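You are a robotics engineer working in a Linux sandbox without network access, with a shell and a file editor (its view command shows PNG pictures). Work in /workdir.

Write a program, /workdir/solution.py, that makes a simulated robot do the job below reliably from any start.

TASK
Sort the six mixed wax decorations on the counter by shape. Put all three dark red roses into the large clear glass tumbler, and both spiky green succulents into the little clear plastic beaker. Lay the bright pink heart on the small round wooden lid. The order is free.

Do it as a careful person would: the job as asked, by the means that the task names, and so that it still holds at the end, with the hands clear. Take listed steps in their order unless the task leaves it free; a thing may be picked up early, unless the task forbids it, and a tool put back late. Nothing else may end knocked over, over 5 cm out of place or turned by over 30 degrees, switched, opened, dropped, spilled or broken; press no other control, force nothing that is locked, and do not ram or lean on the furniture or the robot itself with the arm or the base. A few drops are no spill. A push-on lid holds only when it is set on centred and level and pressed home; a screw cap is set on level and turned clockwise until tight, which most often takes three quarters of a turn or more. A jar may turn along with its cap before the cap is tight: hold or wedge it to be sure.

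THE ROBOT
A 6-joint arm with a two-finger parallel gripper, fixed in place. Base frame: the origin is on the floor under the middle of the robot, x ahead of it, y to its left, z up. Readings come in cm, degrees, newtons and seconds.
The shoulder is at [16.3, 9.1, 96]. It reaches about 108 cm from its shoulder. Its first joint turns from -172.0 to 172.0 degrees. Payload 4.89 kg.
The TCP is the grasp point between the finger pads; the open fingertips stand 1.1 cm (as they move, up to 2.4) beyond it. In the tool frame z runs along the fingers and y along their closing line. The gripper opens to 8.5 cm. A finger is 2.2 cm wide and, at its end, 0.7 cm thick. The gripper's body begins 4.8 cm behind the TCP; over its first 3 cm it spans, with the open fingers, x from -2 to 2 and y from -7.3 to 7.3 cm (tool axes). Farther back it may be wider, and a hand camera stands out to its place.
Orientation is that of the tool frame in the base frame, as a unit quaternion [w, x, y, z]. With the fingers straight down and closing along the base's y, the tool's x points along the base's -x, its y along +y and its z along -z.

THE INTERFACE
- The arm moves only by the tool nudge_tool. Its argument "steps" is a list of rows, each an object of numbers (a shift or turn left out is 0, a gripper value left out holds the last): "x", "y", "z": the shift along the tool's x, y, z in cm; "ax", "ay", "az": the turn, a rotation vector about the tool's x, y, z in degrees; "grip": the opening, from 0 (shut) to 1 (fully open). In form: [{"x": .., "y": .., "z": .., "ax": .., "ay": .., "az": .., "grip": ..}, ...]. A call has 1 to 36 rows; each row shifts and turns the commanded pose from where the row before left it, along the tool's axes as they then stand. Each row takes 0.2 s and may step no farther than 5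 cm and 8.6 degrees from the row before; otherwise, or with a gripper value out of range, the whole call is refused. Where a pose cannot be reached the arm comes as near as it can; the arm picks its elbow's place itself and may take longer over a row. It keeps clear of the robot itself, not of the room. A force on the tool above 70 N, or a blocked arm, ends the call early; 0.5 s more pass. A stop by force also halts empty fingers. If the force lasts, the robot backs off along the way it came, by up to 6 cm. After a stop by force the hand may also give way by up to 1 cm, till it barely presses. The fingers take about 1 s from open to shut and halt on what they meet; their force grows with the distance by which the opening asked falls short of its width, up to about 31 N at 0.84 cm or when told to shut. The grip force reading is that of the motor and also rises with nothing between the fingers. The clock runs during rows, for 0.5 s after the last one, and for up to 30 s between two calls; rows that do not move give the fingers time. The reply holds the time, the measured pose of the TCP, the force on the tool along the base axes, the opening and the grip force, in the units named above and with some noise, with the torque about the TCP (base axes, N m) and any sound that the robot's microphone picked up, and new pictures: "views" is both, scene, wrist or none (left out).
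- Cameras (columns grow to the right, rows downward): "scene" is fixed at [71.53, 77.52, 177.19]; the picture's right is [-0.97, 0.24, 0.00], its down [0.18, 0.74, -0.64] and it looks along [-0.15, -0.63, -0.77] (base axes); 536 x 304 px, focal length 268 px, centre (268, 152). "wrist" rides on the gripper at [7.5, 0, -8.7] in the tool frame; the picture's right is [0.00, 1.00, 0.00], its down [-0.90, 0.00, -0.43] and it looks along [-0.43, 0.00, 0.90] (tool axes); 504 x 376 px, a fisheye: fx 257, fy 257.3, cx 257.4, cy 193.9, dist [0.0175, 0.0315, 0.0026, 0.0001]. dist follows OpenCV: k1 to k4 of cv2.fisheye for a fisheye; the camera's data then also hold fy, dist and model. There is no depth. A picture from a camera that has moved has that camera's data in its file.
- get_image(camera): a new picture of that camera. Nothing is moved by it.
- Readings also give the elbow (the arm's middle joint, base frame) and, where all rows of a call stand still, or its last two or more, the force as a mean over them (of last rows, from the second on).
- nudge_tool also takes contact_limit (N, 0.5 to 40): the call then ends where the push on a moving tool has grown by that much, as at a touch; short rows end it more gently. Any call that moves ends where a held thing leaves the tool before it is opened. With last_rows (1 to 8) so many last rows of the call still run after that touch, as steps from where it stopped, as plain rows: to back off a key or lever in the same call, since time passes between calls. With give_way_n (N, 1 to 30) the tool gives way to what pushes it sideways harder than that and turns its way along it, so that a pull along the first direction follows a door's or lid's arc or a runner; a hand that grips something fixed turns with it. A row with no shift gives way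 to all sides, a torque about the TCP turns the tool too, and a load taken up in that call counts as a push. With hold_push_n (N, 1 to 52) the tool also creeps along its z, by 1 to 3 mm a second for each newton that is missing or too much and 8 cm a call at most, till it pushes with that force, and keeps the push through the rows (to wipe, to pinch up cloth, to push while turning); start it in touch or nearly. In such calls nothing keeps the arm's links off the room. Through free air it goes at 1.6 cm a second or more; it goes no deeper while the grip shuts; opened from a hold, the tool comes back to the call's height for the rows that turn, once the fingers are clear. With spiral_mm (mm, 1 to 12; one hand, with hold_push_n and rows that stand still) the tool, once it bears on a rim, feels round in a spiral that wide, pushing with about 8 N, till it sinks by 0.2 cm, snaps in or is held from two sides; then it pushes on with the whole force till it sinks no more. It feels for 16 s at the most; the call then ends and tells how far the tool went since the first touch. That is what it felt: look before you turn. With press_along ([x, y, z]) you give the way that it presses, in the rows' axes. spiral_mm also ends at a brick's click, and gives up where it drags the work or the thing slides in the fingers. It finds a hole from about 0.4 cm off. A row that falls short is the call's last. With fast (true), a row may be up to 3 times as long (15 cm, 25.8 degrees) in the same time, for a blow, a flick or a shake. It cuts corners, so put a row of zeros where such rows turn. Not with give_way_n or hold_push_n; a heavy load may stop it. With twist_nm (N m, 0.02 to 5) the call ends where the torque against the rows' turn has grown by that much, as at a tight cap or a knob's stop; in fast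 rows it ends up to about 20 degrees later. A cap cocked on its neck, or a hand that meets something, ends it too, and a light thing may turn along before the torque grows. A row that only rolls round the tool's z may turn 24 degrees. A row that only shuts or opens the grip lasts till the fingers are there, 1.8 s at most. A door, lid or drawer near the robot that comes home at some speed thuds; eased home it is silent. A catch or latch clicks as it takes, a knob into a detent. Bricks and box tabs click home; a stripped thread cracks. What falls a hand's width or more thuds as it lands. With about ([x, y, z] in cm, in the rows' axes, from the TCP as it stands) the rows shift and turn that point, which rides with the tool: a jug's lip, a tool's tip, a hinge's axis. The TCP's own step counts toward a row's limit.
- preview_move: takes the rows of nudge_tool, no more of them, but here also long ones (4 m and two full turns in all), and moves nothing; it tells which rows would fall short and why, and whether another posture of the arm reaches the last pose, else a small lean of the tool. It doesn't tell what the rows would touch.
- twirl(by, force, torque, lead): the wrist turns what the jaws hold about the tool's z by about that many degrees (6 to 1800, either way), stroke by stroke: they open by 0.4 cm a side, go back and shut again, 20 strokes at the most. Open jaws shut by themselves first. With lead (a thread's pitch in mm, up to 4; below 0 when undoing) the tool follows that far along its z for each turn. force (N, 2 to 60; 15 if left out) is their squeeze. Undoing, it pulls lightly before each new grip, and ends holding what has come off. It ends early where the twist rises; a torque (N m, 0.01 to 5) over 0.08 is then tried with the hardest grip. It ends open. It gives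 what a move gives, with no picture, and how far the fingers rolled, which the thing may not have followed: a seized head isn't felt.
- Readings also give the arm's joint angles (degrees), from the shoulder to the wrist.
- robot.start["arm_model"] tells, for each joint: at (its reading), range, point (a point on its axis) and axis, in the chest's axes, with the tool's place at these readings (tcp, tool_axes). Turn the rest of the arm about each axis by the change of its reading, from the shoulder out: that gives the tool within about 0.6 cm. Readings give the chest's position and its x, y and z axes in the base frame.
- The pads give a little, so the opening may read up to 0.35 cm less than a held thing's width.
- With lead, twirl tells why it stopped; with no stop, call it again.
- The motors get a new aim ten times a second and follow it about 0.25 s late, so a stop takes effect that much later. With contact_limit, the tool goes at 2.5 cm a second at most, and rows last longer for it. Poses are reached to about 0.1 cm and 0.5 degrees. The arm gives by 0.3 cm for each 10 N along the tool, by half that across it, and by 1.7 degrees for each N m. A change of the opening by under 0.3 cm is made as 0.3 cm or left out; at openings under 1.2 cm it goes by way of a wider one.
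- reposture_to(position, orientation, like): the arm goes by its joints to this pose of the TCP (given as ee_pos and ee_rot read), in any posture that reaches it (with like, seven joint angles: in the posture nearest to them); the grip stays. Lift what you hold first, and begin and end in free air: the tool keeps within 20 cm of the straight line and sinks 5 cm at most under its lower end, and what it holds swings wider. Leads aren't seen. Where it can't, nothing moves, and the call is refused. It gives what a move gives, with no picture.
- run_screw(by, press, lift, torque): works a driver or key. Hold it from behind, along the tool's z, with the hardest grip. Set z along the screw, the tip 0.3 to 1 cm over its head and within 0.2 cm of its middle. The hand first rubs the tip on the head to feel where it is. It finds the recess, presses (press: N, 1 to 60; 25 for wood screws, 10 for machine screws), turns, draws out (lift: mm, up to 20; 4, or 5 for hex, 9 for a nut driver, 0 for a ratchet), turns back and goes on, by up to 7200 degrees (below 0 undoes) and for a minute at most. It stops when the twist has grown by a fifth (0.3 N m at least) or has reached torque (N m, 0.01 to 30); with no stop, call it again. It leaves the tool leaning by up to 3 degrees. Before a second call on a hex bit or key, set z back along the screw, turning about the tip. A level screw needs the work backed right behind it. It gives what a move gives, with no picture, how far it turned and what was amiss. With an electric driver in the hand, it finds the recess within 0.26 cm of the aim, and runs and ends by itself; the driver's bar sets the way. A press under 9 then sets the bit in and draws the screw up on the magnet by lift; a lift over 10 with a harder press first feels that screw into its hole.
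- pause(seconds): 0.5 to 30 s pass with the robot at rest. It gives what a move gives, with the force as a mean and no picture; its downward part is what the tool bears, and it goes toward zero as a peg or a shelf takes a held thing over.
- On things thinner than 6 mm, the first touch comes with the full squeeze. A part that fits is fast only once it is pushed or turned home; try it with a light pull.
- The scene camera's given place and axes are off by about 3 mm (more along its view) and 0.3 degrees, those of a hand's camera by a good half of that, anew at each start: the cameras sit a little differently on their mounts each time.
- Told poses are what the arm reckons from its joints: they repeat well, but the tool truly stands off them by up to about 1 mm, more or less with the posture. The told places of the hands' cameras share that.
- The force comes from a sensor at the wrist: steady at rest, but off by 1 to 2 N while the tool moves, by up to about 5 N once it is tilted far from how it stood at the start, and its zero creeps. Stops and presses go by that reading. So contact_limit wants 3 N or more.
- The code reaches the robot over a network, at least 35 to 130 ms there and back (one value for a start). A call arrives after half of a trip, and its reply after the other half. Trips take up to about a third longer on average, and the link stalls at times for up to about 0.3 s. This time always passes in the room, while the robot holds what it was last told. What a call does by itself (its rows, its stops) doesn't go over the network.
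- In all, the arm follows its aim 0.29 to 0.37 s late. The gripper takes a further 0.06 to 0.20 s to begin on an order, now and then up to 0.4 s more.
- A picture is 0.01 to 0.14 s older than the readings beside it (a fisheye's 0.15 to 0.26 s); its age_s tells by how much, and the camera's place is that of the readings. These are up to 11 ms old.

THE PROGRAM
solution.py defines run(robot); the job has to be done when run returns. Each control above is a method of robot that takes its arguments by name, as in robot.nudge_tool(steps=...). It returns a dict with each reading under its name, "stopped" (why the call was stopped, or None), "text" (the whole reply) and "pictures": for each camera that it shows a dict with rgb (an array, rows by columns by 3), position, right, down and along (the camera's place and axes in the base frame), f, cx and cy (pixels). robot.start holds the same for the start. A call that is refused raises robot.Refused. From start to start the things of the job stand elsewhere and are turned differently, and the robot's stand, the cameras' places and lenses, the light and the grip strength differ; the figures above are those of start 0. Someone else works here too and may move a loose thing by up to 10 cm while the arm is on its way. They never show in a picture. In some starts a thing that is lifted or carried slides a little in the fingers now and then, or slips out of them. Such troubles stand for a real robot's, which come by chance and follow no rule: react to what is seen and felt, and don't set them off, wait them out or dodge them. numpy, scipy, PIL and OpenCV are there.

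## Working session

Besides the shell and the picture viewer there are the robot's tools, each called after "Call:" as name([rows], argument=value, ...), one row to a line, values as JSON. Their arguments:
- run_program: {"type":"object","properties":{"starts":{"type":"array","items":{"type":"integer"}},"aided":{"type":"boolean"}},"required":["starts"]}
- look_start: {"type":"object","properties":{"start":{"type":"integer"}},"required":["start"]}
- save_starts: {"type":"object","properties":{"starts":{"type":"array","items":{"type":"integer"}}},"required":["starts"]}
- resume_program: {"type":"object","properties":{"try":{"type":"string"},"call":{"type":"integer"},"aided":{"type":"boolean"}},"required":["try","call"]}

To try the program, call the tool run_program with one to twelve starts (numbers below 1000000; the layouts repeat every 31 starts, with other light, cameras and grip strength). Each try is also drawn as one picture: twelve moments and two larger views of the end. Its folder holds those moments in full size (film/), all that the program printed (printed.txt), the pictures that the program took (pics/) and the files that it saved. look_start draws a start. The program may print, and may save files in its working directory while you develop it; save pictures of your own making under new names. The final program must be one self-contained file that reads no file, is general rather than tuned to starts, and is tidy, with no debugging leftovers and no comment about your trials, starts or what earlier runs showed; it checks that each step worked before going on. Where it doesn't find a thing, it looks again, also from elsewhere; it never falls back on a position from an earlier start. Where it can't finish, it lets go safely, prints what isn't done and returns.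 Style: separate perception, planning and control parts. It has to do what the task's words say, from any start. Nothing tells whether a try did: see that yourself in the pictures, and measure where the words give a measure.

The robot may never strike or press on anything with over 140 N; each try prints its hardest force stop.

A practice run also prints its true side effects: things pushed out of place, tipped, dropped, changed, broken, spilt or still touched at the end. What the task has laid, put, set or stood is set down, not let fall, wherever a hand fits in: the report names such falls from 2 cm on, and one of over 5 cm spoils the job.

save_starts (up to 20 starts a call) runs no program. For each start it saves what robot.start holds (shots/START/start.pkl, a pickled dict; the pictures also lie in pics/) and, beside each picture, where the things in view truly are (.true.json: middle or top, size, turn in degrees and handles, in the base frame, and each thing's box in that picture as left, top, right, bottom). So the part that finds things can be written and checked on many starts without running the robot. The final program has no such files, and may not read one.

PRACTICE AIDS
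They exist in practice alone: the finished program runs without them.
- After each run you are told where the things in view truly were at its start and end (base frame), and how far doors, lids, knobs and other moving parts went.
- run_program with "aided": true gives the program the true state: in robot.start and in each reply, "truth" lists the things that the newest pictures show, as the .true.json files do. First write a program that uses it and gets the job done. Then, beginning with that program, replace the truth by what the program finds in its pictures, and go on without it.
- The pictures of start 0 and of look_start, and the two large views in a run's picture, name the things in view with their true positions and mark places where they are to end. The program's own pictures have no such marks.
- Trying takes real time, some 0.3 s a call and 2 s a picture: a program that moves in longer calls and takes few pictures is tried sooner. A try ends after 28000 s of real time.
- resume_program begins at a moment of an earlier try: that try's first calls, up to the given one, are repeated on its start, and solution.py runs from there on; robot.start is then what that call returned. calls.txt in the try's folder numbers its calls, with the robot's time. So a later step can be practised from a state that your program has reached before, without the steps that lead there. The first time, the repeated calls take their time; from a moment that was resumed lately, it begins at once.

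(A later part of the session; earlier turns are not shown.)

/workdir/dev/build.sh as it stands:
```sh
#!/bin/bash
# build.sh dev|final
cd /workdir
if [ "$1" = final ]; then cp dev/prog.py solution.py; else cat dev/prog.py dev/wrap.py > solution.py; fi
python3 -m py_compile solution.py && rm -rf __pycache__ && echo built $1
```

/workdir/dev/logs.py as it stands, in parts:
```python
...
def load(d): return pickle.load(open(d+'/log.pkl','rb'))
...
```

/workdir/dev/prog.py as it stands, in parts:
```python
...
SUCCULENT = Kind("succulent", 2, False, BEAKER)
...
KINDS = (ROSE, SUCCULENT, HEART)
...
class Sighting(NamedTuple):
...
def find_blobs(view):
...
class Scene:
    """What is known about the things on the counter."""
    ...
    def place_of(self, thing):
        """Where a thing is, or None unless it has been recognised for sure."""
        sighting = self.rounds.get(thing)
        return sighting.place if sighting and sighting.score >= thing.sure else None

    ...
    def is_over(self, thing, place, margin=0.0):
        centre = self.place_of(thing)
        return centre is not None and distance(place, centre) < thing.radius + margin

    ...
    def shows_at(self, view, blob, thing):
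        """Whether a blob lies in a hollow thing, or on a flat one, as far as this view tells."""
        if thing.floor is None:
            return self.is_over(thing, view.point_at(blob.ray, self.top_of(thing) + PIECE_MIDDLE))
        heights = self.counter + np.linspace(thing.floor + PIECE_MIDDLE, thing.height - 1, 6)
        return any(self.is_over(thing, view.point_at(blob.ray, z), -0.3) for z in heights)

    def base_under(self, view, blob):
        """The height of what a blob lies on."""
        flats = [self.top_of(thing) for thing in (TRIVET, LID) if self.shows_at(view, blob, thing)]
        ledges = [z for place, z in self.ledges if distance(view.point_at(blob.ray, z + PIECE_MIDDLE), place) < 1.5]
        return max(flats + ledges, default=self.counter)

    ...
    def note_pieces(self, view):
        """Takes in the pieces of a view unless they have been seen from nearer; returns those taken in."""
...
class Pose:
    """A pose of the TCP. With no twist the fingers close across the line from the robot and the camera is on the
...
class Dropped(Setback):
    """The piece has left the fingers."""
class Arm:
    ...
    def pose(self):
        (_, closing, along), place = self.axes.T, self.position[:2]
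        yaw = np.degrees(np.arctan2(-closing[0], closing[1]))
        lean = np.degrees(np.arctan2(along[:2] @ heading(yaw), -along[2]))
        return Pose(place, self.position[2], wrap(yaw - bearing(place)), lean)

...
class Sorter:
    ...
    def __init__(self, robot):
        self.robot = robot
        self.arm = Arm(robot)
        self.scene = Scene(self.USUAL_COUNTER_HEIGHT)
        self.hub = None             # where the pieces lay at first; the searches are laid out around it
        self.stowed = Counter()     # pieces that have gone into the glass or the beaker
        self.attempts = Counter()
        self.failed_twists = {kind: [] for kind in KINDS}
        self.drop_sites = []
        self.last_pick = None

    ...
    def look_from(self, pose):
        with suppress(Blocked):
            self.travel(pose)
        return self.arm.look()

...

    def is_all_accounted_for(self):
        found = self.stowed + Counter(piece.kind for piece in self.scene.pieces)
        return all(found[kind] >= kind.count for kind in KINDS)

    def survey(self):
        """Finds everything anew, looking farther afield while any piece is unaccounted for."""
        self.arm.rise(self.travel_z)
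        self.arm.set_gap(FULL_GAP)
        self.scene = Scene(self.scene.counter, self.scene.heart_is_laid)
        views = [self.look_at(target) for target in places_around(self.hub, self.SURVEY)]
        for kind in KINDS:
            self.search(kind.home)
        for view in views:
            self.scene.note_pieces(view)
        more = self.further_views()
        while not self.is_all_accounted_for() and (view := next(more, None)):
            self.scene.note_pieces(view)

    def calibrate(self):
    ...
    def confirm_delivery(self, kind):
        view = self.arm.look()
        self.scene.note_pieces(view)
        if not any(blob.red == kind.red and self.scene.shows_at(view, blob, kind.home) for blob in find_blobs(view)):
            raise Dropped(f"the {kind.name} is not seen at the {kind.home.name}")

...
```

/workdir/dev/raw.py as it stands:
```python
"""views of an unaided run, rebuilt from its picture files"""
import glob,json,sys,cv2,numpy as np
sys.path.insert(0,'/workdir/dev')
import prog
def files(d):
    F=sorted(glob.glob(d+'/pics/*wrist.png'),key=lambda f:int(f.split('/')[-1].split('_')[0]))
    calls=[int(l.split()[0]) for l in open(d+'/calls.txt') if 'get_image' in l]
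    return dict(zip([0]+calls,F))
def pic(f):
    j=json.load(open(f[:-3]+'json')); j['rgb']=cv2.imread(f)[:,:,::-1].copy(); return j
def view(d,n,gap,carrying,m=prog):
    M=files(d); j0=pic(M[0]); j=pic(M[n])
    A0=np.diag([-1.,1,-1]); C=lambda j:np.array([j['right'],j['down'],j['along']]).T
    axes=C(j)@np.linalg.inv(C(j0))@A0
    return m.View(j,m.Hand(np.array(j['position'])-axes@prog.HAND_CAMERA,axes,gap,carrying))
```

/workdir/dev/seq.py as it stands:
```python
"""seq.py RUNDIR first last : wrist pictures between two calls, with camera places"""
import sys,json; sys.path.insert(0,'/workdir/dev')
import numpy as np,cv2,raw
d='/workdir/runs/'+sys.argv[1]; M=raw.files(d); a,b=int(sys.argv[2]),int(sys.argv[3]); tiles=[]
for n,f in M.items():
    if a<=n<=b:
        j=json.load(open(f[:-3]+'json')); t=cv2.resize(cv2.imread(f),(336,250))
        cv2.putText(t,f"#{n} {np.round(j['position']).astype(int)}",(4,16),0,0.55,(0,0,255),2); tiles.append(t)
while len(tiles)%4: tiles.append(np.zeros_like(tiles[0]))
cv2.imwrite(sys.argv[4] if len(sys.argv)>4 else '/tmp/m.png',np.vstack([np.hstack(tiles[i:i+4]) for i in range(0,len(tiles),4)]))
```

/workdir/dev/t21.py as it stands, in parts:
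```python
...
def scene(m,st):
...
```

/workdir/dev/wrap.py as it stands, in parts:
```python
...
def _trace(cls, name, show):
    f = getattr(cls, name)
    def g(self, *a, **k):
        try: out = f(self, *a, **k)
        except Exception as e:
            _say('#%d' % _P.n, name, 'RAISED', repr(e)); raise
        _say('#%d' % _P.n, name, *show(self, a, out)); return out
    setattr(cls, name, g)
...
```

```bash
cd /workdir && python3 - <<'E'
p='dev/prog.py'; s=open(p).read()
def rep(a,b):
    global s
    assert s.count(a)==1,(s.count(a),a); s=s.replace(a,b)
rep('''    def base_under(self, view, blob):
''','''    def filling(self, view, kind):
        """How much of a kind's colour a view from above shows where that kind belongs, as an area."""
        blobs = [blob for blob in find_blobs(view) if blob.red == kind.red and self.shows_at(view, blob, kind.home)]
        return sum((blob.angle * (view.origin[2] - self.counter)) ** 2 for blob in blobs)

    def base_under(self, view, blob):
''')
rep('''        self.attempts = Counter()
''','''        self.fillings = Counter()   # how full these looked after the last piece
        self.attempts = Counter()
''')
rep('''    def is_all_accounted_for(self):
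        found = self.stowed + Counter(piece.kind for piece in self.scene.pieces)
        return all(found[kind] >= kind.count for kind in KINDS)
''','''    def missing_kinds(self):
        found = self.stowed + Counter(piece.kind for piece in self.scene.pieces)
        return [kind for kind in KINDS if found[kind] < kind.count]

    def recount(self, kind):
        """A piece that is found nowhere else may have fallen into its container, which then looks fuller."""
        place = self.scene.place_of(kind.home)
        if place is None or kind.home.floor is None:
            return
        filling = self.scene.filling(self.look_from(Pose(place, self.travel_z)), kind)
        if filling > 1.25 * self.fillings[kind]:
            self.fillings[kind] = filling
            self.stowed[kind] += 1
''')
rep('''        while not self.is_all_accounted_for() and (view := next(more, None)):
            self.scene.note_pieces(view)
''','''        while self.missing_kinds() and (view := next(more, None)):
            self.scene.note_pieces(view)
        for kind in self.missing_kinds():
            self.recount(kind)
''')
rep('''        if not any(blob.red == kind.red and self.scene.shows_at(view, blob, kind.home) for blob in find_blobs(view)):
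            raise Dropped''','''        self.fillings[kind] = self.scene.filling(view, kind)
        if not self.fillings[kind]:
            raise Dropped''')
open(p,'w').write(s)
E
awk 'length>120' dev/prog.py; cat dev/resume.py; cat dev/droptest.py
```

```text
_run2 = run
def run(robot):
    pics = robot.start.setdefault('pictures', {}) or {}
    for c in ('wrist', 'scene'):
        if c not in pics: pics[c] = robot.get_image(camera=c)['pictures'][c]
    robot.start['pictures'] = pics
    _run2(robot)


# ---------------- recovery test: leave pieces in awkward places ----------------
_deliver = Sorter.deliver
_done = []
def _things(robot):
    K = {}
    for _, _, r in _P.log:
        for t in r.get('truth') or []:
            if 'size' in t: K[(t['name'], tuple(t['size']))] = t
    return K
def _deliver_test(self, kind):
    K = _things(self.robot); P = {k[0]: np.array(t['centre'][:2]) for k, t in K.items()}
    n = sum(k is kind for k in _done); r = self.arm.gap / 2 + 0.25
    out = lambda name, R, a=0: P[name] + (R + r) * heading(bearing(P[name]) + a)
    others = [p for p in self.scene.loose if p.kind is kind]
    plan = SCENARIOS[int(abs(self.robot.start['ee_pos'][1]) * 100) % len(SCENARIOS)].get(kind.name, [])
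    if n < len(plan):
        _done.append(kind); what = plan[n]; tw = 0; z = None
        if what == 'mould' and 'decoration mould' in P: spot, z = P['decoration mould'] + (0.5, 0.7), 93.6
        elif what == 'behind glass': spot, z = out('candle glass', 4.6), 96.5
        elif what == 'before glass': spot, z = out('candle glass', 4.4, 180), 96.5
        elif what == 'beside beaker': spot, z, tw = out('plastic beaker', 2.8, 60), 93.5, 60
        elif what == 'behind beaker': spot, z, tw = out('plastic beaker', 2.8, 0), 93.5, 0
        elif what == 'beside glass': spot, z, tw = out('candle glass', 4.6, 70), 96.5, 70
        elif what == 'trivet edge': spot, z = out('number two cork trivet', 9.5), 91.3
        elif what == 'lid': spot, z = P['wooden candle lid'] + 2.9 * heading(bearing(P['wooden candle lid']) + 180), 92.8
        elif what == 'touching' and others: spot, z = others[0].place + (others[0].width / 2 + r - 0.15) * heading(bearing(others[0].place) + 180), 92.15
        else: spot, z = P['number two cork trivet'] + 14 * heading(bearing(P['number two cork trivet']) + 50), 103.5
        pose = leaned_to_reach(Descent(spot, self.arm.gap, tw, 0).at(z))
        self.travel(pose); self.arm.feel_toward(pose, 0.4); self.arm.release(self.arm.gap + 0.8)
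        _say('#%d' % _P.n, 'TEST', kind.name, what, spot); print('TEST', kind.name, what)
        self.attempts[kind] -= 1
        raise Dropped('test')
    return _deliver(self, kind)
Sorter.deliver = _deliver_test
SCENARIOS = [
    {'succulent': ['mould', 'beside beaker'], 'rose': ['behind glass']},
    {'heart': ['behind beaker'], 'succulent': ['beside glass'], 'rose': ['mould', 'behind beaker']},
]
```

```bash
cd /workdir && python3 - <<'E'
p='dev/prog.py'; s=open(p).read()
a='''        self.fillings[kind] = self.scene.filling(view, kind)
        if not self.fillings[kind]:
            raise Dropped(f"the {kind.name} is not seen at the {kind.home.name}")
'''
b='''        filling = self.scene.filling(view, kind)
        if not filling:
            raise Dropped(f"the {kind.name} is not seen at the {kind.home.name}")
        self.fillings[kind] = filling
'''
assert s.count(a)==1; open(p,'w').write(s.replace(a,b))
import sys; sys.path.insert(0,'dev')
import raw,prog,numpy as np
v=raw.view('runs/024_start2016',35,3.8,False); S=prog.Scene(91.0); S.rounds[prog.BEAKER]=prog.Sighting(1,np.array([54.4,-3.5]))
f=S.filling(v,prog.SUCCULENT); print(f)
open('dev/state.py','w').write(f'''

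_init = Sorter.__init__
def _init2(self, robot):
    _init(self, robot); self.scene.heart_is_laid = True
    if robot.start['ee_pos'][0] < 70: self.stowed[SUCCULENT] = 1; self.fillings[SUCCULENT] = {f}
Sorter.__init__ = _init2
_trace(Sorter, 'recount', lambda s, a, o: (a[0].name, s.stowed[a[0]], float(s.fillings[a[0]])))
''')
E
cat dev/prog.py dev/wrap.py dev/resume.py dev/state.py > solution.py && python3 -m py_compile solution.py
```

```text
6.995082079541848
```

Call:
resume_program(try="024_start2016", call=76)

```text
start 2016: the program ran to its end; ended at 365 s after 119 calls; force stops 0; side effects: none; picture: runs/025_start2016/film.png
truly, at the start (base frame, cm): wax rose middle [59.5, 37.5, 93.0], turned 58.0 degrees; candle glass middle [68.5, 0.7, 95.6], turned -2.0 degrees; wax rose middle [64.1, 24.4, 93.0], turned -90.0 degrees; wax rose middle [54.1, 31.1, 92.9], turned 57.0 degrees; wax succulent middle [57.7, 24.4, 93.2], turned -90.0 degrees; plastic beaker middle [54.4, -3.5, 94.2], turned -156.0 degrees; wax succulent middle [64.6, 28.8, 93.1], turned 98.0 degrees; wax heart middle [58.5, 28.8, 92.7], turned -2.0 degrees; wooden candle lid middle [68.8, 53.9, 91.7], turned -17.0 degrees
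truly, at the end (base frame, cm): candle glass middle [68.5, 0.7, 95.6], turned -2.0 degrees; wax succulent middle [54.4, -3.3, 92.6], turned -139.0 degrees; plastic beaker middle [54.5, -3.3, 94.2], turned -155.0 degrees; wax succulent middle [54.2, -3.5, 94.9], turned 66.0 degrees; wax heart middle [68.9, 53.8, 93.2], turned 18.0 degrees; wooden candle lid middle [68.8, 53.9, 91.7], turned -17.0 degrees; number two cork trivet middle [60.9, 30.0, 91.5], turned -90.0 degrees
truly, parts that move: left wax counter cupboard door turns from 0 (shut) to 94 (open) degrees: 0 at the start, 0 to 0 on the way, 0 at the end; top wax counter drawer slides from 0 (shut) to 475 (open) mm: 0 at the start, 0 to 0 on the way, 0 at the end
All six decorations are sorted.
```

Call:
resume_program(try="024_start2018", call=56)

```text
start 2018: the program ran to its end; ended at 358 s after 141 calls; force stops 0; side effects: none; picture: runs/026_start2018/film.png
truly, at the start (base frame, cm): wax rose middle [63.5, 13.0, 93.0], turned -90.0 degrees; candle glass middle [63.4, -14.1, 95.6], turned -128.0 degrees; wax rose middle [73.2, 7.4, 93.0], turned -90.0 degrees; wax rose middle [70.2, 16.6, 92.9], turned 115.0 degrees; wax succulent middle [68.3, 9.2, 93.2], turned -169.0 degrees; plastic beaker middle [90.9, 1.5, 94.2], turned -54.0 degrees; wax succulent middle [76.5, 13.0, 93.1], turned -90.0 degrees; wax heart middle [64.6, 19.0, 92.7], turned 172.0 degrees; wooden candle lid middle [59.6, 40.1, 91.7], turned -173.0 degrees; number two cork trivet middle [70.0, 13.0, 91.5], turned -90.0 degrees
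truly, at the end (base frame, cm): candle glass middle [63.4, -14.1, 95.6], turned -128.0 degrees; wax succulent middle [90.7, 0.9, 94.9], turned -177.0 degrees; plastic beaker middle [91.0, 1.1, 94.2], turned -55.0 degrees; wax succulent middle [90.9, 1.0, 92.5], turned -118.0 degrees; wax heart middle [59.7, 40.6, 93.2], turned -166.0 degrees; wooden candle lid middle [59.6, 40.1, 91.7], turned -173.0 degrees; number two cork trivet middle [70.0, 13.0, 91.5], turned -90.0 degrees
truly, parts that move: left wax counter cupboard door turns from 0 (shut) to 94 (open) degrees: 0 at the start, 0 to 0 on the way, 0 at the end; top wax counter drawer slides from 0 (shut) to 475 (open) mm: 0 at the start, 0 to 0 on the way, 0 at the end
All six decorations are sorted.
```

```bash
cd /workdir && grep -h recount runs/025_start2016/trace.txt runs/026_start2018/trace.txt; python3 - <<'E'
p='dev/prog.py'; s=open(p).read()
a='''        """A piece that is found nowhere else may have fallen into its container, which then looks fuller."""
        place = self.scene.place_of(kind.home)
        if place is None or kind.home.floor is None:
            return
        filling = self.scene.filling(self.look_from(Pose(place, self.travel_z)), kind)
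        if filling > 1.25 * self.fillings[kind]:
            self.fillings[kind] = filling
            self.stowed[kind] += 1
'''
b='''        """A piece that was lost over its container and is found nowhere else counts if that looks fuller now."""
        if kind.home.floor and any(self.scene.is_over(kind.home, site, 5) for site in self.drop_sites):
            view = self.look_from(Pose(self.scene.place_of(kind.home), self.travel_z))
            filling = self.scene.filling(view, kind)
            if filling > 1.25 * self.fillings[kind]:
                self.fillings[kind] = filling
                self.stowed[kind] += 1
'''
assert s.count(a)==1; open(p,'w').write(s.replace(a,b))
s=open('dev/state.py').read().replace("self.scene.heart_is_laid = True","self.scene.heart_is_laid = True; self.drop_sites = [self.arm.pose.place]")
open('dev/state.py','w').write(s)
E
awk 'length>120' dev/prog.py; cat dev/prog.py dev/wrap.py dev/resume.py dev/state.py > solution.py && python3 -m py_compile solution.py
```

```text
#29 recount succulent 2 10.82
#29 recount succulent 1 5.47
```

Call:
resume_program(try="024_start2016", call=76)

```text
start 2016: the program ran to its end; ended at 384 s after 124 calls; force stops 0; side effects: none; picture: runs/027_start2016/film.png
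truly, at the start (base frame, cm): wax rose middle [59.5, 37.5, 93.0], turned 58.0 degrees; candle glass middle [68.5, 0.7, 95.6], turned -2.0 degrees; wax rose middle [64.1, 24.4, 93.0], turned -90.0 degrees; wax rose middle [54.1, 31.1, 92.9], turned 57.0 degrees; wax succulent middle [57.7, 24.4, 93.2], turned -90.0 degrees; plastic beaker middle [54.4, -3.5, 94.2], turned -156.0 degrees; wax succulent middle [64.6, 28.8, 93.1], turned 98.0 degrees; wax heart middle [58.5, 28.8, 92.7], turned -2.0 degrees; wooden candle lid middle [68.8, 53.9, 91.7], turned -17.0 degrees
truly, at the end (base frame, cm): candle glass middle [68.5, 0.7, 95.6], turned -2.0 degrees; wax succulent middle [54.4, -3.3, 92.6], turned -139.0 degrees; plastic beaker middle [54.5, -3.3, 94.2], turned -155.0 degrees; wax succulent middle [54.2, -3.5, 94.9], turned 66.0 degrees; wax heart middle [68.9, 53.8, 93.2], turned 18.0 degrees; wooden candle lid middle [68.8, 53.9, 91.7], turned -17.0 degrees; number two cork trivet middle [60.9, 30.0, 91.5], turned -90.0 degrees
truly, parts that move: left wax counter cupboard door turns from 0 (shut) to 94 (open) degrees: 0 at the start, 0 to 0 on the way, 0 at the end
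All six decorations are sorted.
```

```bash
cd /workdir && cp dev/prog.py dev/prog_v10.py && dev/build.sh final; python3 - <<'E'
import sys,json; sys.path.insert(0,'/workdir/dev')
import raw,numpy as np
for s in (2015,2036):
    d=f'/workdir/runs/024_start{s}'; M=raw.files(d)
    print(s,[(n,tuple(int(x) for x in np.round(json.load(open(f[:-3]+'json'))['position']))) for n,f in M.items() if n<135])
E
```

```text
built final
2015 [(0, (11, 34, 140)), (3, (41, 17, 126)), (5, (46, 2, 125)), (7, (32, 31, 125)), (10, (54, 18, 115)), (12, (49, 27, 115)), (16, (47, 25, 109)), (24, (41, 17, 126)), (26, (46, 2, 125)), (28, (32, 31, 126)), (33, (53, 13, 108)), (43, (76, 8, 115)), (45, (76, 8, 110)), (48, (76, 8, 109)), (52, (76, 8, 115)), (56, (50, 27, 108)), (72, (41, 17, 126)), (74, (46, 2, 126)), (76, (32, 31, 125)), (81, (47, 28, 109)), (93, (71, 43, 114)), (95, (72, 43, 107)), (98, (71, 43, 105)), (104, (71, 43, 114)), (106, (59, 10, 115)), (108, (57, 18, 115)), (112, (59, 22, 108)), (123, (76, 8, 115)), (125, (75, 8, 110)), (128, (76, 8, 109)), (132, (75, 8, 115))]
2036 [(0, (-4, -51, 133)), (3, (34, -27, 126)), (5, (22, -38, 125)), (7, (44, -15, 126)), (10, (68, -36, 115)), (12, (71, -29, 115)), (15, (20, -31, 127)), (17, (28, -33, 123)), (20, (39, -39, 115)), (22, (46, -32, 115)), (26, (42, -29, 109)), (36, (69, -32, 115)), (38, (68, -32, 107)), (41, (68, -32, 105)), (47, (68, -32, 115)), (51, (33, -41, 109)), (62, (17, -62, 115)), (64, (17, -61, 110)), (67, (17, -61, 109)), (71, (17, -61, 115)), (75, (45, -37, 106)), (93, (34, -27, 126)), (95, (22, -38, 125)), (97, (44, -15, 125)), (102, (50, -33, 108)), (115, (16, -62, 115)), (117, (17, -61, 110)), (120, (16, -61, 109)), (124, (17, -61, 115)), (128, (45, -32, 109))]
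```

```bash
cd /workdir && python3 dev/seq.py 024_start2015 10 26 /tmp/a.png; python3 dev/seq.py 024_start2015 56 81 /tmp/c.png; python3 dev/seq.py 024_start2036 75 102 /tmp/b.png; python3 - <<'E'
import cv2,numpy as np
import sys; sys.path.insert(0,'/workdir/dev'); import raw
def row(d,ns):
    M=raw.files('/workdir/runs/'+d); T=[]
    for n in ns:
        t=cv2.resize(cv2.imread(M[n]),(440,328)); cv2.putText(t,f'{d[-4:]} #{n}',(4,18),0,0.6,(0,0,255),2); T.append(t)
    return np.hstack(T)
cv2.imwrite('/tmp/m.png',np.vstack([row('024_start2015',(3,16,24)),row('024_start2015',(56,72,81)),row('024_start2036',(75,93,102))]))
E
```

```text
(no output)
```

View /tmp/m.png

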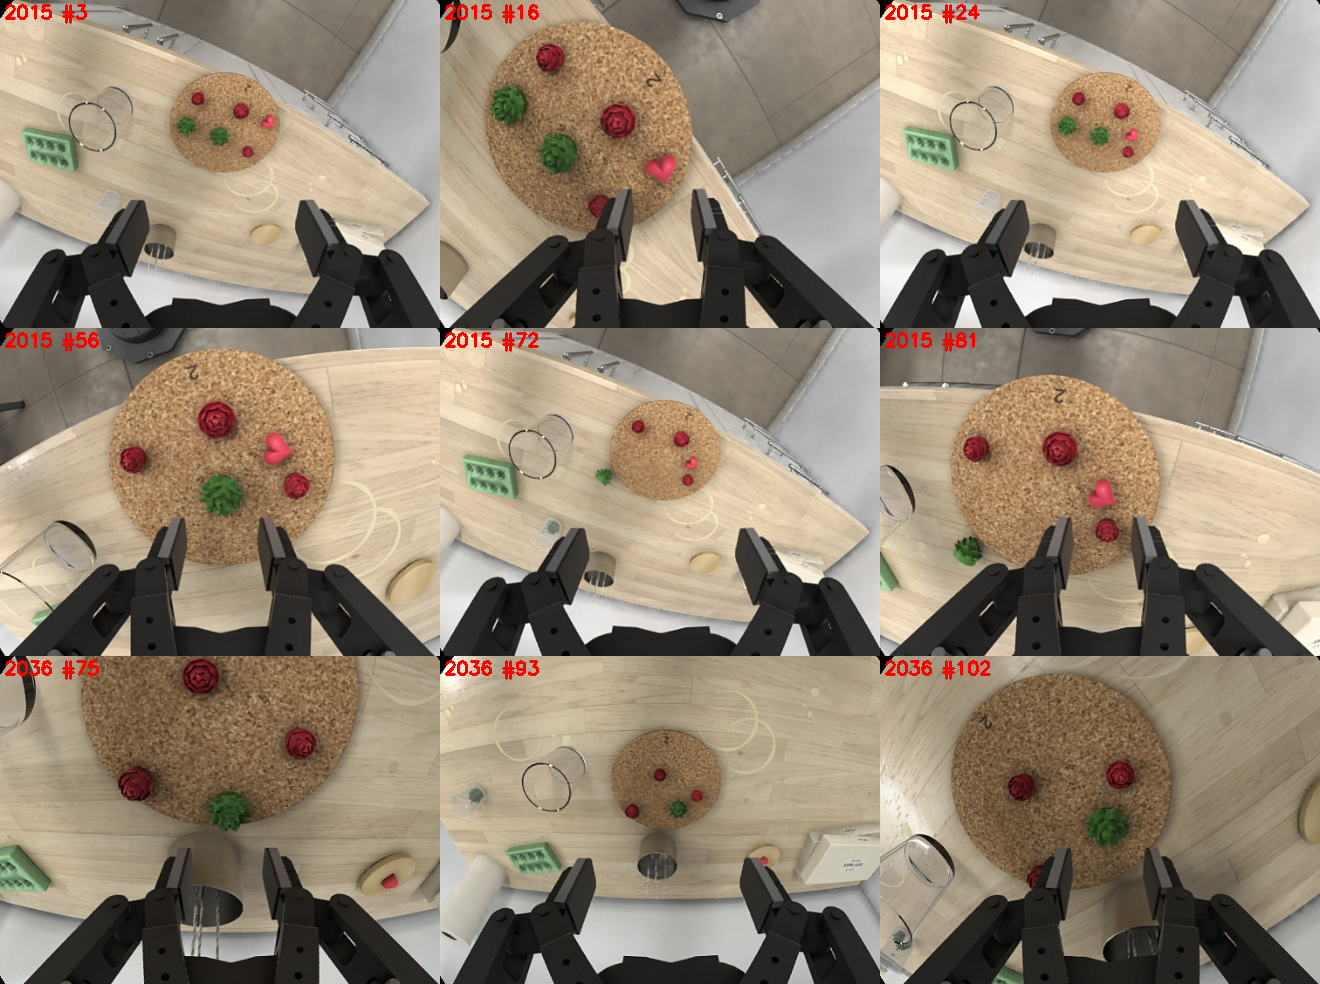

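Call:
run_program(starts=[3031,3032,3033,3034,3035,3036,3037,3026,3027,3028,3029,3030])

```text
start 3031: the program ran to its end; ended at 305 s after 174 calls; force stops 0; side effects: none; picture: runs/028_start3031/film.png
truly, at the start (base frame, cm): wax rose middle [63.5, 20.2, 93.0], turned -90.0 degrees; candle glass middle [82.1, 4.2, 95.6], turned -111.0 degrees; wax rose middle [71.7, 17.7, 93.0], turned -18.0 degrees; wax rose middle [69.5, 24.1, 92.9], turned -134.0 degrees; wax succulent middle [66.8, 14.6, 93.2], turned -90.0 degrees; plastic beaker middle [60.9, -13.2, 94.2], turned 137.0 degrees; wax succulent middle [76.5, 20.2, 93.1], turned -90.0 degrees; wax heart middle [63.8, 24.5, 92.7], turned 82.0 degrees; wooden candle lid middle [65.8, 38.0, 91.7], turned -153.0 degrees
truly, at the end (base frame, cm): candle glass middle [82.1, 4.2, 95.6], turned -111.0 degrees; wax succulent middle [60.9, -12.8, 92.6], turned -136.0 degrees; plastic beaker middle [60.9, -13.0, 94.2], turned 137.0 degrees; wax succulent middle [60.8, -13.1, 94.9], turned -128.0 degrees; wax heart middle [65.8, 38.2, 93.2], turned 55.0 degrees; wooden candle lid middle [65.8, 38.0, 91.7], turned -153.0 degrees; number two cork trivet middle [70.0, 20.2, 91.5], turned -90.0 degrees
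All six decorations are sorted.

start 3032: the program ran to its end; ended at 309 s after 175 calls; force stops 0; side effects: none; picture: runs/028_start3032/film.png
truly, at the start (base frame, cm): wax rose middle [50.4, 20.0, 93.0], turned -90.0 degrees; candle glass middle [62.5, -14.5, 95.6], turned -121.0 degrees; wax rose middle [56.2, 19.3, 93.0], turned -55.0 degrees; wax rose middle [57.9, 24.3, 92.9], turned -89.0 degrees; wax succulent middle [53.7, 14.4, 93.2], turned -90.0 degrees; plastic beaker middle [63.6, 1.4, 94.2], turned 124.0 degrees; wax succulent middle [61.5, 17.9, 93.1], turned -100.0 degrees; wax heart middle [53.7, 25.6, 92.7], turned -90.0 degrees; wooden candle lid middle [67.7, 44.4, 91.7], turned -19.0 degrees
truly, at the end (base frame, cm): wax rose middle [63.4, -12.8, 93.7], turned 5.0 degrees; candle glass middle [62.5, -14.5, 95.6], turned -120.0 degrees; wax rose middle [63.7, -15.2, 93.3], turned -81.0 degrees; wax rose middle [60.4, -14.8, 93.2], turned -123.0 degrees; wax succulent middle [63.3, 1.5, 92.6], turned -123.0 degrees; plastic beaker middle [63.6, 1.4, 94.2], turned 124.0 degrees; wax succulent middle [63.4, 1.7, 94.9], turned -104.0 degrees; wax heart middle [67.5, 44.2, 93.2], turned -65.0 degrees; wooden candle lid middle [67.7, 44.4, 91.7], turned -19.0 degrees; number two cork trivet middle [56.9, 20.0, 91.5], turned -90.0 degrees
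truly, parts that move: left wax counter cupboard door turns from 0 (shut) to 94 (open) degrees: 0 at the start, 0 to 0 on the way, 0 at the end; top wax counter drawer slides from 0 (shut) to 475 (open) mm: 0 at the start, 0 to 0 on the way, 0 at the end
All six decorations are sorted.

start 3033: the program ran to its end; ended at 372 s after 200 calls; force stops 0; side effects: none; picture: runs/028_start3033/film.png
truly, at the start (base frame, cm): wax rose middle [55.0, 24.5, 93.0], turned 13.0 degrees; candle glass middle [60.5, -15.8, 95.6], turned -148.0 degrees; wax rose middle [60.8, 24.5, 93.0], turned 32.0 degrees; wax rose middle [68.1, 28.6, 92.9], turned 96.0 degrees; wax succulent middle [60.2, 19.0, 93.2], turned 152.0 degrees; plastic beaker middle [81.4, 11.8, 94.2], turned 78.0 degrees; wax succulent middle [66.9, 20.4, 93.1], turned 17.0 degrees; wax heart middle [57.1, 29.1, 92.7], turned -9.0 degrees; wooden candle lid middle [61.2, 41.5, 91.7], turned 109.0 degrees
truly, at the end (base frame, cm): candle glass middle [60.5, -15.8, 95.6], turned -148.0 degrees; wax succulent middle [81.6, 12.6, 95.3], turned 142.0 degrees; plastic beaker middle [81.3, 11.9, 94.2], turned 78.0 degrees; wax succulent middle [80.8, 11.7, 92.7], turned -131.0 degrees; wax heart middle [61.4, 41.7, 93.2], turned 1.0 degrees; wooden candle lid middle [61.2, 41.5, 91.7], turned 109.0 degrees; number two cork trivet middle [62.1, 25.0, 91.5], turned -90.0 degrees
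truly, parts that move: left wax counter cupboard door turns from 0 (shut) to 94 (open) degrees: 0 at the start, 0 to 0 on the way, 0 at the end
Setback: the piece slipped out of the fingers.
All six decorations are sorted.

start 3034: the program ran to its end; ended at 327 s after 179 calls; force stops 0; side effects: none; picture: runs/028_start3034/film.png
truly, at the start (base frame, cm): wax rose middle [70.4, 19.8, 93.0], turned 82.0 degrees; candle glass middle [59.7, -23.8, 95.6], turned -142.0 degrees; wax rose middle [73.2, 15.1, 93.0], turned -90.0 degrees; wax rose middle [67.1, 27.6, 92.9], turned 6.0 degrees; wax succulent middle [66.8, 15.1, 93.2], turned -90.0 degrees; plastic beaker middle [76.2, -14.1, 94.2], turned -125.0 degrees; wax succulent middle [76.5, 20.7, 93.1], turned -90.0 degrees; wax heart middle [63.4, 22.2, 92.7], turned 48.0 degrees; wooden candle lid middle [60.5, 48.0, 91.7], turned -169.0 degrees
truly, at the end (base frame, cm): wax rose middle [58.7, -25.3, 93.5], turned 164.0 degrees; candle glass middle [59.7, -23.8, 95.6], turned -142.0 degrees; wax rose middle [61.4, -23.6, 93.2], turned -55.0 degrees; wax succulent middle [76.1, -13.9, 94.9], turned -121.0 degrees; plastic beaker middle [76.2, -14.1, 94.2], turned -125.0 degrees; wax succulent middle [76.4, -13.8, 92.5], turned -127.0 degrees; wax heart middle [60.7, 48.4, 93.2], turned 64.0 degrees; wooden candle lid middle [60.5, 48.0, 91.7], turned -169.0 degrees
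All six decorations are sorted.

start 3035: the program ran to its end; ended at 324 s after 176 calls; force stops 0; side effects: none; picture: runs/028_start3035/film.png
truly, at the start (base frame, cm): wax rose middle [85.8, 25.0, 93.0], turned -180.0 degrees; candle glass middle [81.7, -19.4, 95.6], turned 165.0 degrees; wax rose middle [84.6, 20.2, 93.0], turned 141.0 degrees; wax rose middle [83.9, 30.6, 92.9], turned -90.0 degrees; wax succulent middle [76.9, 18.9, 93.2], turned 80.0 degrees; plastic beaker middle [78.5, 8.9, 94.2], turned -112.0 degrees; wax succulent middle [81.0, 25.9, 93.1], turned 97.0 degrees; wax heart middle [73.7, 26.4, 92.7], turned -7.0 degrees; wooden candle lid middle [76.4, 58.2, 91.7], turned 132.0 degrees
truly, at the end (base frame, cm): wax rose middle [80.4, -20.6, 93.7], turned 151.0 degrees; candle glass middle [81.7, -19.4, 95.6], turned 165.0 degrees; wax rose middle [80.8, -18.3, 93.3], turned 108.0 degrees; wax rose middle [83.0, -19.8, 93.2], turned -125.0 degrees; wax succulent middle [78.6, 8.9, 94.9], turned 81.0 degrees; plastic beaker middle [78.5, 9.1, 94.2], turned -112.0 degrees; wax succulent middle [78.5, 8.9, 92.5], turned 77.0 degrees; wax heart middle [76.4, 58.1, 93.2], turned 15.0 degrees; wooden candle lid middle [76.4, 58.2, 91.7], turned 132.0 degrees; number two cork trivet middle [80.7, 25.0, 91.5], turned -90.0 degrees; candle wick middle [98.7, 23.4, 97.3], turned 30.0 degrees
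truly, parts that move: top wax counter drawer slides from 0 (shut) to 475 (open) mm: 0 at the start, 0 to 0 on the way, 0 at the end
All six decorations are sorted.

start 3036: the program ran to its end; ended at 320 s after 170 calls; force stops 0; side effects: none; picture: runs/028_start3036/film.png
truly, at the start (base frame, cm): wax rose middle [64.6, 37.0, 93.0], turned -179.0 degrees; candle glass middle [77.2, 1.4, 95.6], turned -157.0 degrees; wax rose middle [74.7, 28.0, 93.0], turned 80.0 degrees; wax rose middle [73.2, 38.0, 92.9], turned -90.0 degrees; wax succulent middle [68.2, 31.5, 93.2], turned -99.0 degrees; plastic beaker middle [63.0, 15.6, 94.2], turned 84.0 degrees; wax succulent middle [75.3, 33.4, 93.1], turned 110.0 degrees; wax heart middle [69.3, 39.2, 92.7], turned -3.0 degrees; wooden candle lid middle [57.5, 52.7, 91.7], turned -127.0 degrees
truly, at the end (base frame, cm): wax rose middle [76.6, 3.0, 93.5], turned -85.0 degrees; candle glass middle [77.2, 1.4, 95.6], turned -157.0 degrees; wax succulent middle [63.0, 15.4, 92.6], turned -103.0 degrees; plastic beaker middle [63.0, 15.7, 94.2], turned 84.0 degrees; wax succulent middle [62.9, 16.5, 95.0], turned 47.0 degrees; wax heart middle [57.4, 52.8, 93.2], turned 26.0 degrees; wooden candle lid middle [57.5, 52.7, 91.7], turned -127.0 degrees; number two cork trivet middle [70.0, 32.4, 91.5], turned -90.0 degrees
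truly, parts that move: top wax counter drawer slides from 0 (shut) to 475 (open) mm: 0 at the start, 0 to 0 on the way, 0 at the end; second wax counter drawer slides from 0 (shut) to 475 (open) mm: 0 at the start, 0 to 0 on the way, 0 at the end
All six decorations are sorted.

start 3037: the program ran to its end; ended at 317 s after 168 calls; force stops 0; side effects: none; picture: runs/028_start3037/film.png
truly, at the start (base frame, cm): wax rose middle [77.5, 30.9, 93.0], turned 173.0 degrees; candle glass middle [62.1, 18.4, 95.6], turned -160.0 degrees; wax rose middle [83.6, 24.9, 93.0], turned 101.0 degrees; wax rose middle [72.3, 31.1, 92.9], turned -133.0 degrees; wax succulent middle [77.6, 24.3, 93.2], turned 109.0 degrees; plastic beaker middle [81.9, -11.7, 94.2], turned -62.0 degrees; wax succulent middle [83.4, 35.6, 93.1], turned 49.0 degrees; wax heart middle [75.8, 35.6, 92.7], turned -90.0 degrees; wooden candle lid middle [70.9, 70.4, 91.7], turned 50.0 degrees
truly, at the end (base frame, cm): candle glass middle [62.1, 18.4, 95.6], turned -160.0 degrees; wax succulent middle [81.7, -12.2, 92.6], turned 80.0 degrees; plastic beaker middle [81.9, -12.0, 94.2], turned -63.0 degrees; wax succulent middle [81.9, -11.2, 95.1], turned 3.0 degrees; wax heart middle [71.0, 70.2, 93.2], turned -117.0 degrees; wooden candle lid middle [70.9, 70.4, 91.7], turned 50.0 degrees; number two cork trivet middle [79.0, 30.0, 91.5], turned -90.0 degrees; candle wick middle [93.7, 28.4, 97.3], turned 30.0 degrees; candle wick middle [95.2, 30.2, 97.3], turned -10.0 degrees; candle wick middle [95.3, 27.0, 97.3], turned -90.0 degrees; candle wick middle [96.9, 28.6, 97.3], turned -50.0 degrees
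truly, parts that move: top wax counter drawer slides from 0 (shut) to 475 (open) mm: 0 at the start, 0 to 0 on the way, 0 at the end; second wax counter drawer slides from 0 (shut) to 475 (open) mm: 0 at the start, 0 to 0 on the way, 0 at the end
All six decorations are sorted.

start 3026: the program ran to its end; ended at 362 s after 199 calls; force stops 0; side effects: none; picture: runs/028_start3026/film.png
truly, at the start (base frame, cm): wax rose middle [67.4, 30.0, 93.0], turned -90.0 degrees; candle glass middle [71.9, 1.1, 95.6], turned -5.0 degrees; wax rose middle [77.4, 28.0, 93.0], turned -171.0 degrees; wax rose middle [78.3, 34.4, 92.9], turned 102.0 degrees; wax succulent middle [70.7, 24.4, 93.2], turned -90.0 degrees; plastic beaker middle [79.1, 11.0, 94.2], turned 142.0 degrees; wax succulent middle [72.4, 30.3, 93.1], turned 105.0 degrees; wax heart middle [70.7, 35.6, 92.7], turned -90.0 degrees; wooden candle lid middle [75.3, 46.3, 91.7], turned 64.0 degrees
truly, at the end (base frame, cm): candle glass middle [71.9, 1.1, 95.6], turned -5.0 degrees; wax succulent middle [79.7, 10.7, 92.6], turned -115.0 degrees; plastic beaker middle [79.4, 10.6, 94.2], turned 145.0 degrees; wax succulent middle [79.0, 9.9, 95.1], turned 84.0 degrees; wax heart middle [75.4, 46.2, 93.2], turned -118.0 degrees; wooden candle lid middle [75.3, 46.3, 91.7], turned 64.0 degrees; number two cork trivet middle [74.0, 30.0, 91.5], turned -90.0 degrees
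truly, parts that move: top wax counter drawer slides from 0 (shut) to 475 (open) mm: 0 at the start, 0 to 0 on the way, 0 at the end; left wax counter cupboard door turns from 0 (shut) to 94 (open) degrees: 0 at the start, 0 to 0 on the way, 0 at the end
Setback: the piece slipped out of the fingers.
All six decorations are sorted.

start 3027: the program ran to its end; ended at 321 s after 174 calls; force stops 0; side effects: none; picture: runs/028_start3027/film.png
truly, at the start (base frame, cm): wax rose middle [62.0, 33.6, 93.0], turned 89.0 degrees; candle glass middle [63.2, -14.5, 95.6], turned 33.0 degrees; wax rose middle [66.5, 26.7, 93.0], turned -120.0 degrees; wax rose middle [65.7, 38.9, 92.9], turned 110.0 degrees; wax succulent middle [61.8, 27.4, 93.2], turned -90.0 degrees; plastic beaker middle [79.6, 17.3, 94.2], turned 97.0 degrees; wax succulent middle [71.5, 33.0, 93.1], turned -90.0 degrees; wax heart middle [66.6, 32.5, 92.7], turned 23.0 degrees; wooden candle lid middle [58.2, 63.3, 91.7], turned -160.0 degrees; number two cork trivet middle [65.0, 33.0, 91.5], turned -90.0 degrees
truly, at the end (base frame, cm): candle glass middle [63.2, -14.5, 95.6], turned 33.0 degrees; wax succulent middle [79.6, 16.8, 94.9], turned -90.0 degrees; plastic beaker middle [79.7, 16.9, 94.2], turned 96.0 degrees; wax succulent middle [79.8, 16.6, 92.5], turned -86.0 degrees; wax heart middle [58.3, 63.6, 93.2], turned 56.0 degrees; wooden candle lid middle [58.2, 63.3, 91.7], turned -160.0 degrees; number two cork trivet middle [65.0, 33.0, 91.5], turned -90.0 degrees
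truly, parts that move: top wax counter drawer slides from 0 (shut) to 475 (open) mm: 0 at the start, 0 to 0 on the way, 0 at the end; second wax counter drawer slides from 0 (shut) to 475 (open) mm: 0 at the start, 0 to 0 on the way, 0 at the end; left wax counter cupboard door turns from 0 (shut) to 94 (open) degrees: 0 at the start, 0 to 0 on the way, 0 at the end
All six decorations are sorted.

start 3028: the program ran to its end; ended at 326 s after 182 calls; force stops 0; side effects: none; picture: runs/028_start3028/film.png
truly, at the start (base frame, cm): wax rose middle [45.6, -47.0, 93.0], turned 40.0 degrees; candle glass middle [31.5, -48.6, 95.6], turned -137.0 degrees; wax rose middle [44.1, -38.4, 93.0], turned 52.0 degrees; wax rose middle [51.3, -36.6, 92.9], turned 126.0 degrees; wax succulent middle [40.2, -41.0, 93.2], turned -135.0 degrees; plastic beaker middle [18.4, -68.7, 94.2], turned 137.0 degrees; wax succulent middle [52.1, -43.8, 93.1], turned -146.0 degrees; wax heart middle [48.1, -33.1, 92.7], turned -135.0 degrees; wooden candle lid middle [75.1, -35.8, 91.7], turned -120.0 degrees
truly, at the end (base frame, cm): candle glass middle [31.4, -48.6, 95.6], turned -136.0 degrees; wax heart middle [74.7, -35.6, 93.2], turned -126.0 degrees; wooden candle lid middle [75.1, -35.8, 91.7], turned -120.0 degrees; number two cork trivet middle [46.4, -39.3, 91.5], turned -135.0 degrees; candle wick middle [54.6, -49.7, 97.3], turned -15.0 degrees; candle wick middle [56.9, -49.5, 97.3], turned -55.0 degrees; candle wick middle [54.7, -51.8, 97.3], turned -135.0 degrees; candle wick middle [57.0, -51.8, 97.3], turned -95.0 degrees; wick tin middle [55.8, -50.7, 94.0], turned -135.0 degrees; soy wax slab middle [89.5, -17.9, 96.4],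 turned -138.0 degrees; vanilla candle middle [79.8, -39.4, 145.6], turned -129.0 degrees; lemon candle middle [71.4, -47.9, 145.6], turned -144.0 degrees; soy wax slab middle [89.5, -17.9, 92.8], turned -127.0 degrees
All six decorations are sorted.

start 3029: the program ran to its end; ended at 307 s after 167 calls; force stops 0; side effects: none; picture: runs/028_start3029/film.png
truly, at the start (base frame, cm): wax rose middle [57.2, 20.9, 93.0], turned -124.0 degrees; candle glass middle [59.0, -7.7, 95.6], turned 150.0 degrees; wax rose middle [64.8, 13.1, 93.0], turned 156.0 degrees; wax rose middle [63.6, 23.6, 92.9], turned -2.0 degrees; wax succulent middle [63.2, 18.5, 93.2], turned 6.0 degrees; plastic beaker middle [91.0, 0.6, 94.2], turned 156.0 degrees; wax succulent middle [68.6, 18.8, 93.1], turned 68.0 degrees; wax heart middle [67.7, 24.3, 92.7], turned 158.0 degrees; wooden candle lid middle [75.9, 39.9, 91.7], turned 17.0 degrees
truly, at the end (base frame, cm): candle glass middle [59.0, -7.7, 95.6], turned 151.0 degrees; wax succulent middle [90.9, 1.4, 95.0], turned -35.0 degrees; plastic beaker middle [91.0, 0.7, 94.2], turned 155.0 degrees; wax succulent middle [91.0, 0.4, 92.5], turned 107.0 degrees; wax heart middle [75.8, 39.7, 93.2], turned 166.0 degrees; wooden candle lid middle [75.9, 39.9, 91.7], turned 17.0 degrees; number two cork trivet middle [62.4, 20.0, 91.5], turned -90.0 degrees
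truly, parts that move: left wax counter cupboard door turns from 0 (shut) to 94 (open) degrees: 0 at the start, 0 to 0 on the way, 0 at the end
All six decorations are sorted.

start 3030: the program ran to its end; ended at 335 s after 176 calls; force stops 0; side effects: none; picture: runs/028_start3030/film.png
truly, at the start (base frame, cm): wax rose middle [61.5, 20.7, 93.0], turned 117.0 degrees; candle glass middle [62.6, -19.6, 95.6], turned -60.0 degrees; wax rose middle [70.1, 15.4, 93.0], turned 66.0 degrees; wax rose middle [63.3, 26.8, 92.9], turned 49.0 degrees; wax succulent middle [64.0, 13.8, 93.2], turned -102.0 degrees; plastic beaker middle [91.3, 7.9, 94.2], turned -138.0 degrees; wax succulent middle [71.9, 20.0, 93.1], turned -90.0 degrees; wax heart middle [66.6, 20.7, 92.7], turned 105.0 degrees; wooden candle lid middle [57.4, 53.7, 91.7], turned -109.0 degrees
truly, at the end (base frame, cm): candle glass middle [62.6, -19.6, 95.6], turned -60.0 degrees; wax succulent middle [91.3, 8.0, 92.6], turned -94.0 degrees; plastic beaker middle [91.4, 8.1, 94.2], turned -136.0 degrees; wax succulent middle [91.7, 7.8, 94.9], turned -97.0 degrees; wax heart middle [57.3, 53.8, 93.2], turned 122.0 degrees; wooden candle lid middle [57.4, 53.7, 91.7], turned -109.0 degrees; number two cork trivet middle [65.4, 20.0, 91.5], turned -90.0 degrees
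truly, parts that move: left wax counter cupboard door turns from 0 (shut) to 94 (open) degrees: 0 at the start, 0 to 0 on the way, 0 at the end; top wax counter drawer slides from 0 (shut) to 475 (open) mm: 0 at the start, 0 to 0 on the way, 0 at the end; second wax counter drawer slides from 0 (shut) to 475 (open) mm: 0 at the start, 0 to 0 on the way, 0 at the end
Setback: a rose is no longer where it was.
All six decorations are sorted.
```

```bash
cd /workdir && cmp dev/prog.py solution.py && cmp solution.py runs/028_start3030/solution.py && echo "solution.py is the version tried in run 028"; python3 dev/glassviews.py '028_*'; python3 dev/t28.py '028_*'
```

```text
solution.py is the version tried in run 028
3026 ('glass', [(111, 1, 3.7), (137, 2, 7.3), (191, 3, 13.8)]) ('beaker', [(36, 1, 7.4), (84, 1, 10.8)])
3027 ('glass', [(114, 1, 3.5), (142, 2, 5.3), (166, 2, 10.1)]) ('beaker', [(37, 1, 6.4), (88, 1, 10.9)])
3028 ('glass', [(121, 1, 3.4), (149, 2, 5.1), (174, 3, 11.5)]) ('beaker', [(74, 1, 7.1), (97, 1, 11.5)])
3029 ('glass', [(109, 1, 3.6), (135, 2, 6.4), (159, 3, 12.7)]) ('beaker', [(35, 1, 6.4), (83, 1, 12.3)])
3030 ('glass', [(113, 1, 3.5), (139, 4, 4.3), (163, 4, 9.8)]) ('beaker', [(62, 1, 6.0), (87, 1, 11.5)])
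3031 ('glass', [(113, 1, 3.7), (140, 3, 5.1), (166, 3, 11.7)]) ('beaker', [(37, 1, 7.1), (62, 1, 10.9)])
3032 ('glass', [(114, 1, 3.6), (141, 2, 4.4), (167, 3, 10.6)]) ('beaker', [(37, 1, 6.0), (62, 1, 10.3)])
3033 ('glass', [(140, 1, 3.2), (166, 2, 6.2), (192, 3, 13.4)]) ('beaker', [(89, 1, 5.3), (113, 1, 13.7)])
3034 ('glass', [(118, 1, 3.5), (144, 4, 4.0), (169, 4, 10.3)]) ('beaker', [(66, 1, 6.6), (91, 1, 10.9)])
3035 ('glass', [(115, 1, 3.4), (142, 2, 6.0), (168, 3, 12.6)]) ('beaker', [(61, 1, 6.4), (87, 1, 11.1)])
3036 ('glass', [(111, 1, 3.4), (138, 3, 4.7), (162, 4, 10.5)]) ('beaker', [(35, 1, 6.6), (85, 1, 12.3)])
3037 ('glass', [(110, 1, 3.6), (136, 2, 5.5), (160, 3, 12.2)]) ('beaker', [(35, 1, 6.4), (59, 1, 12.2)])
```

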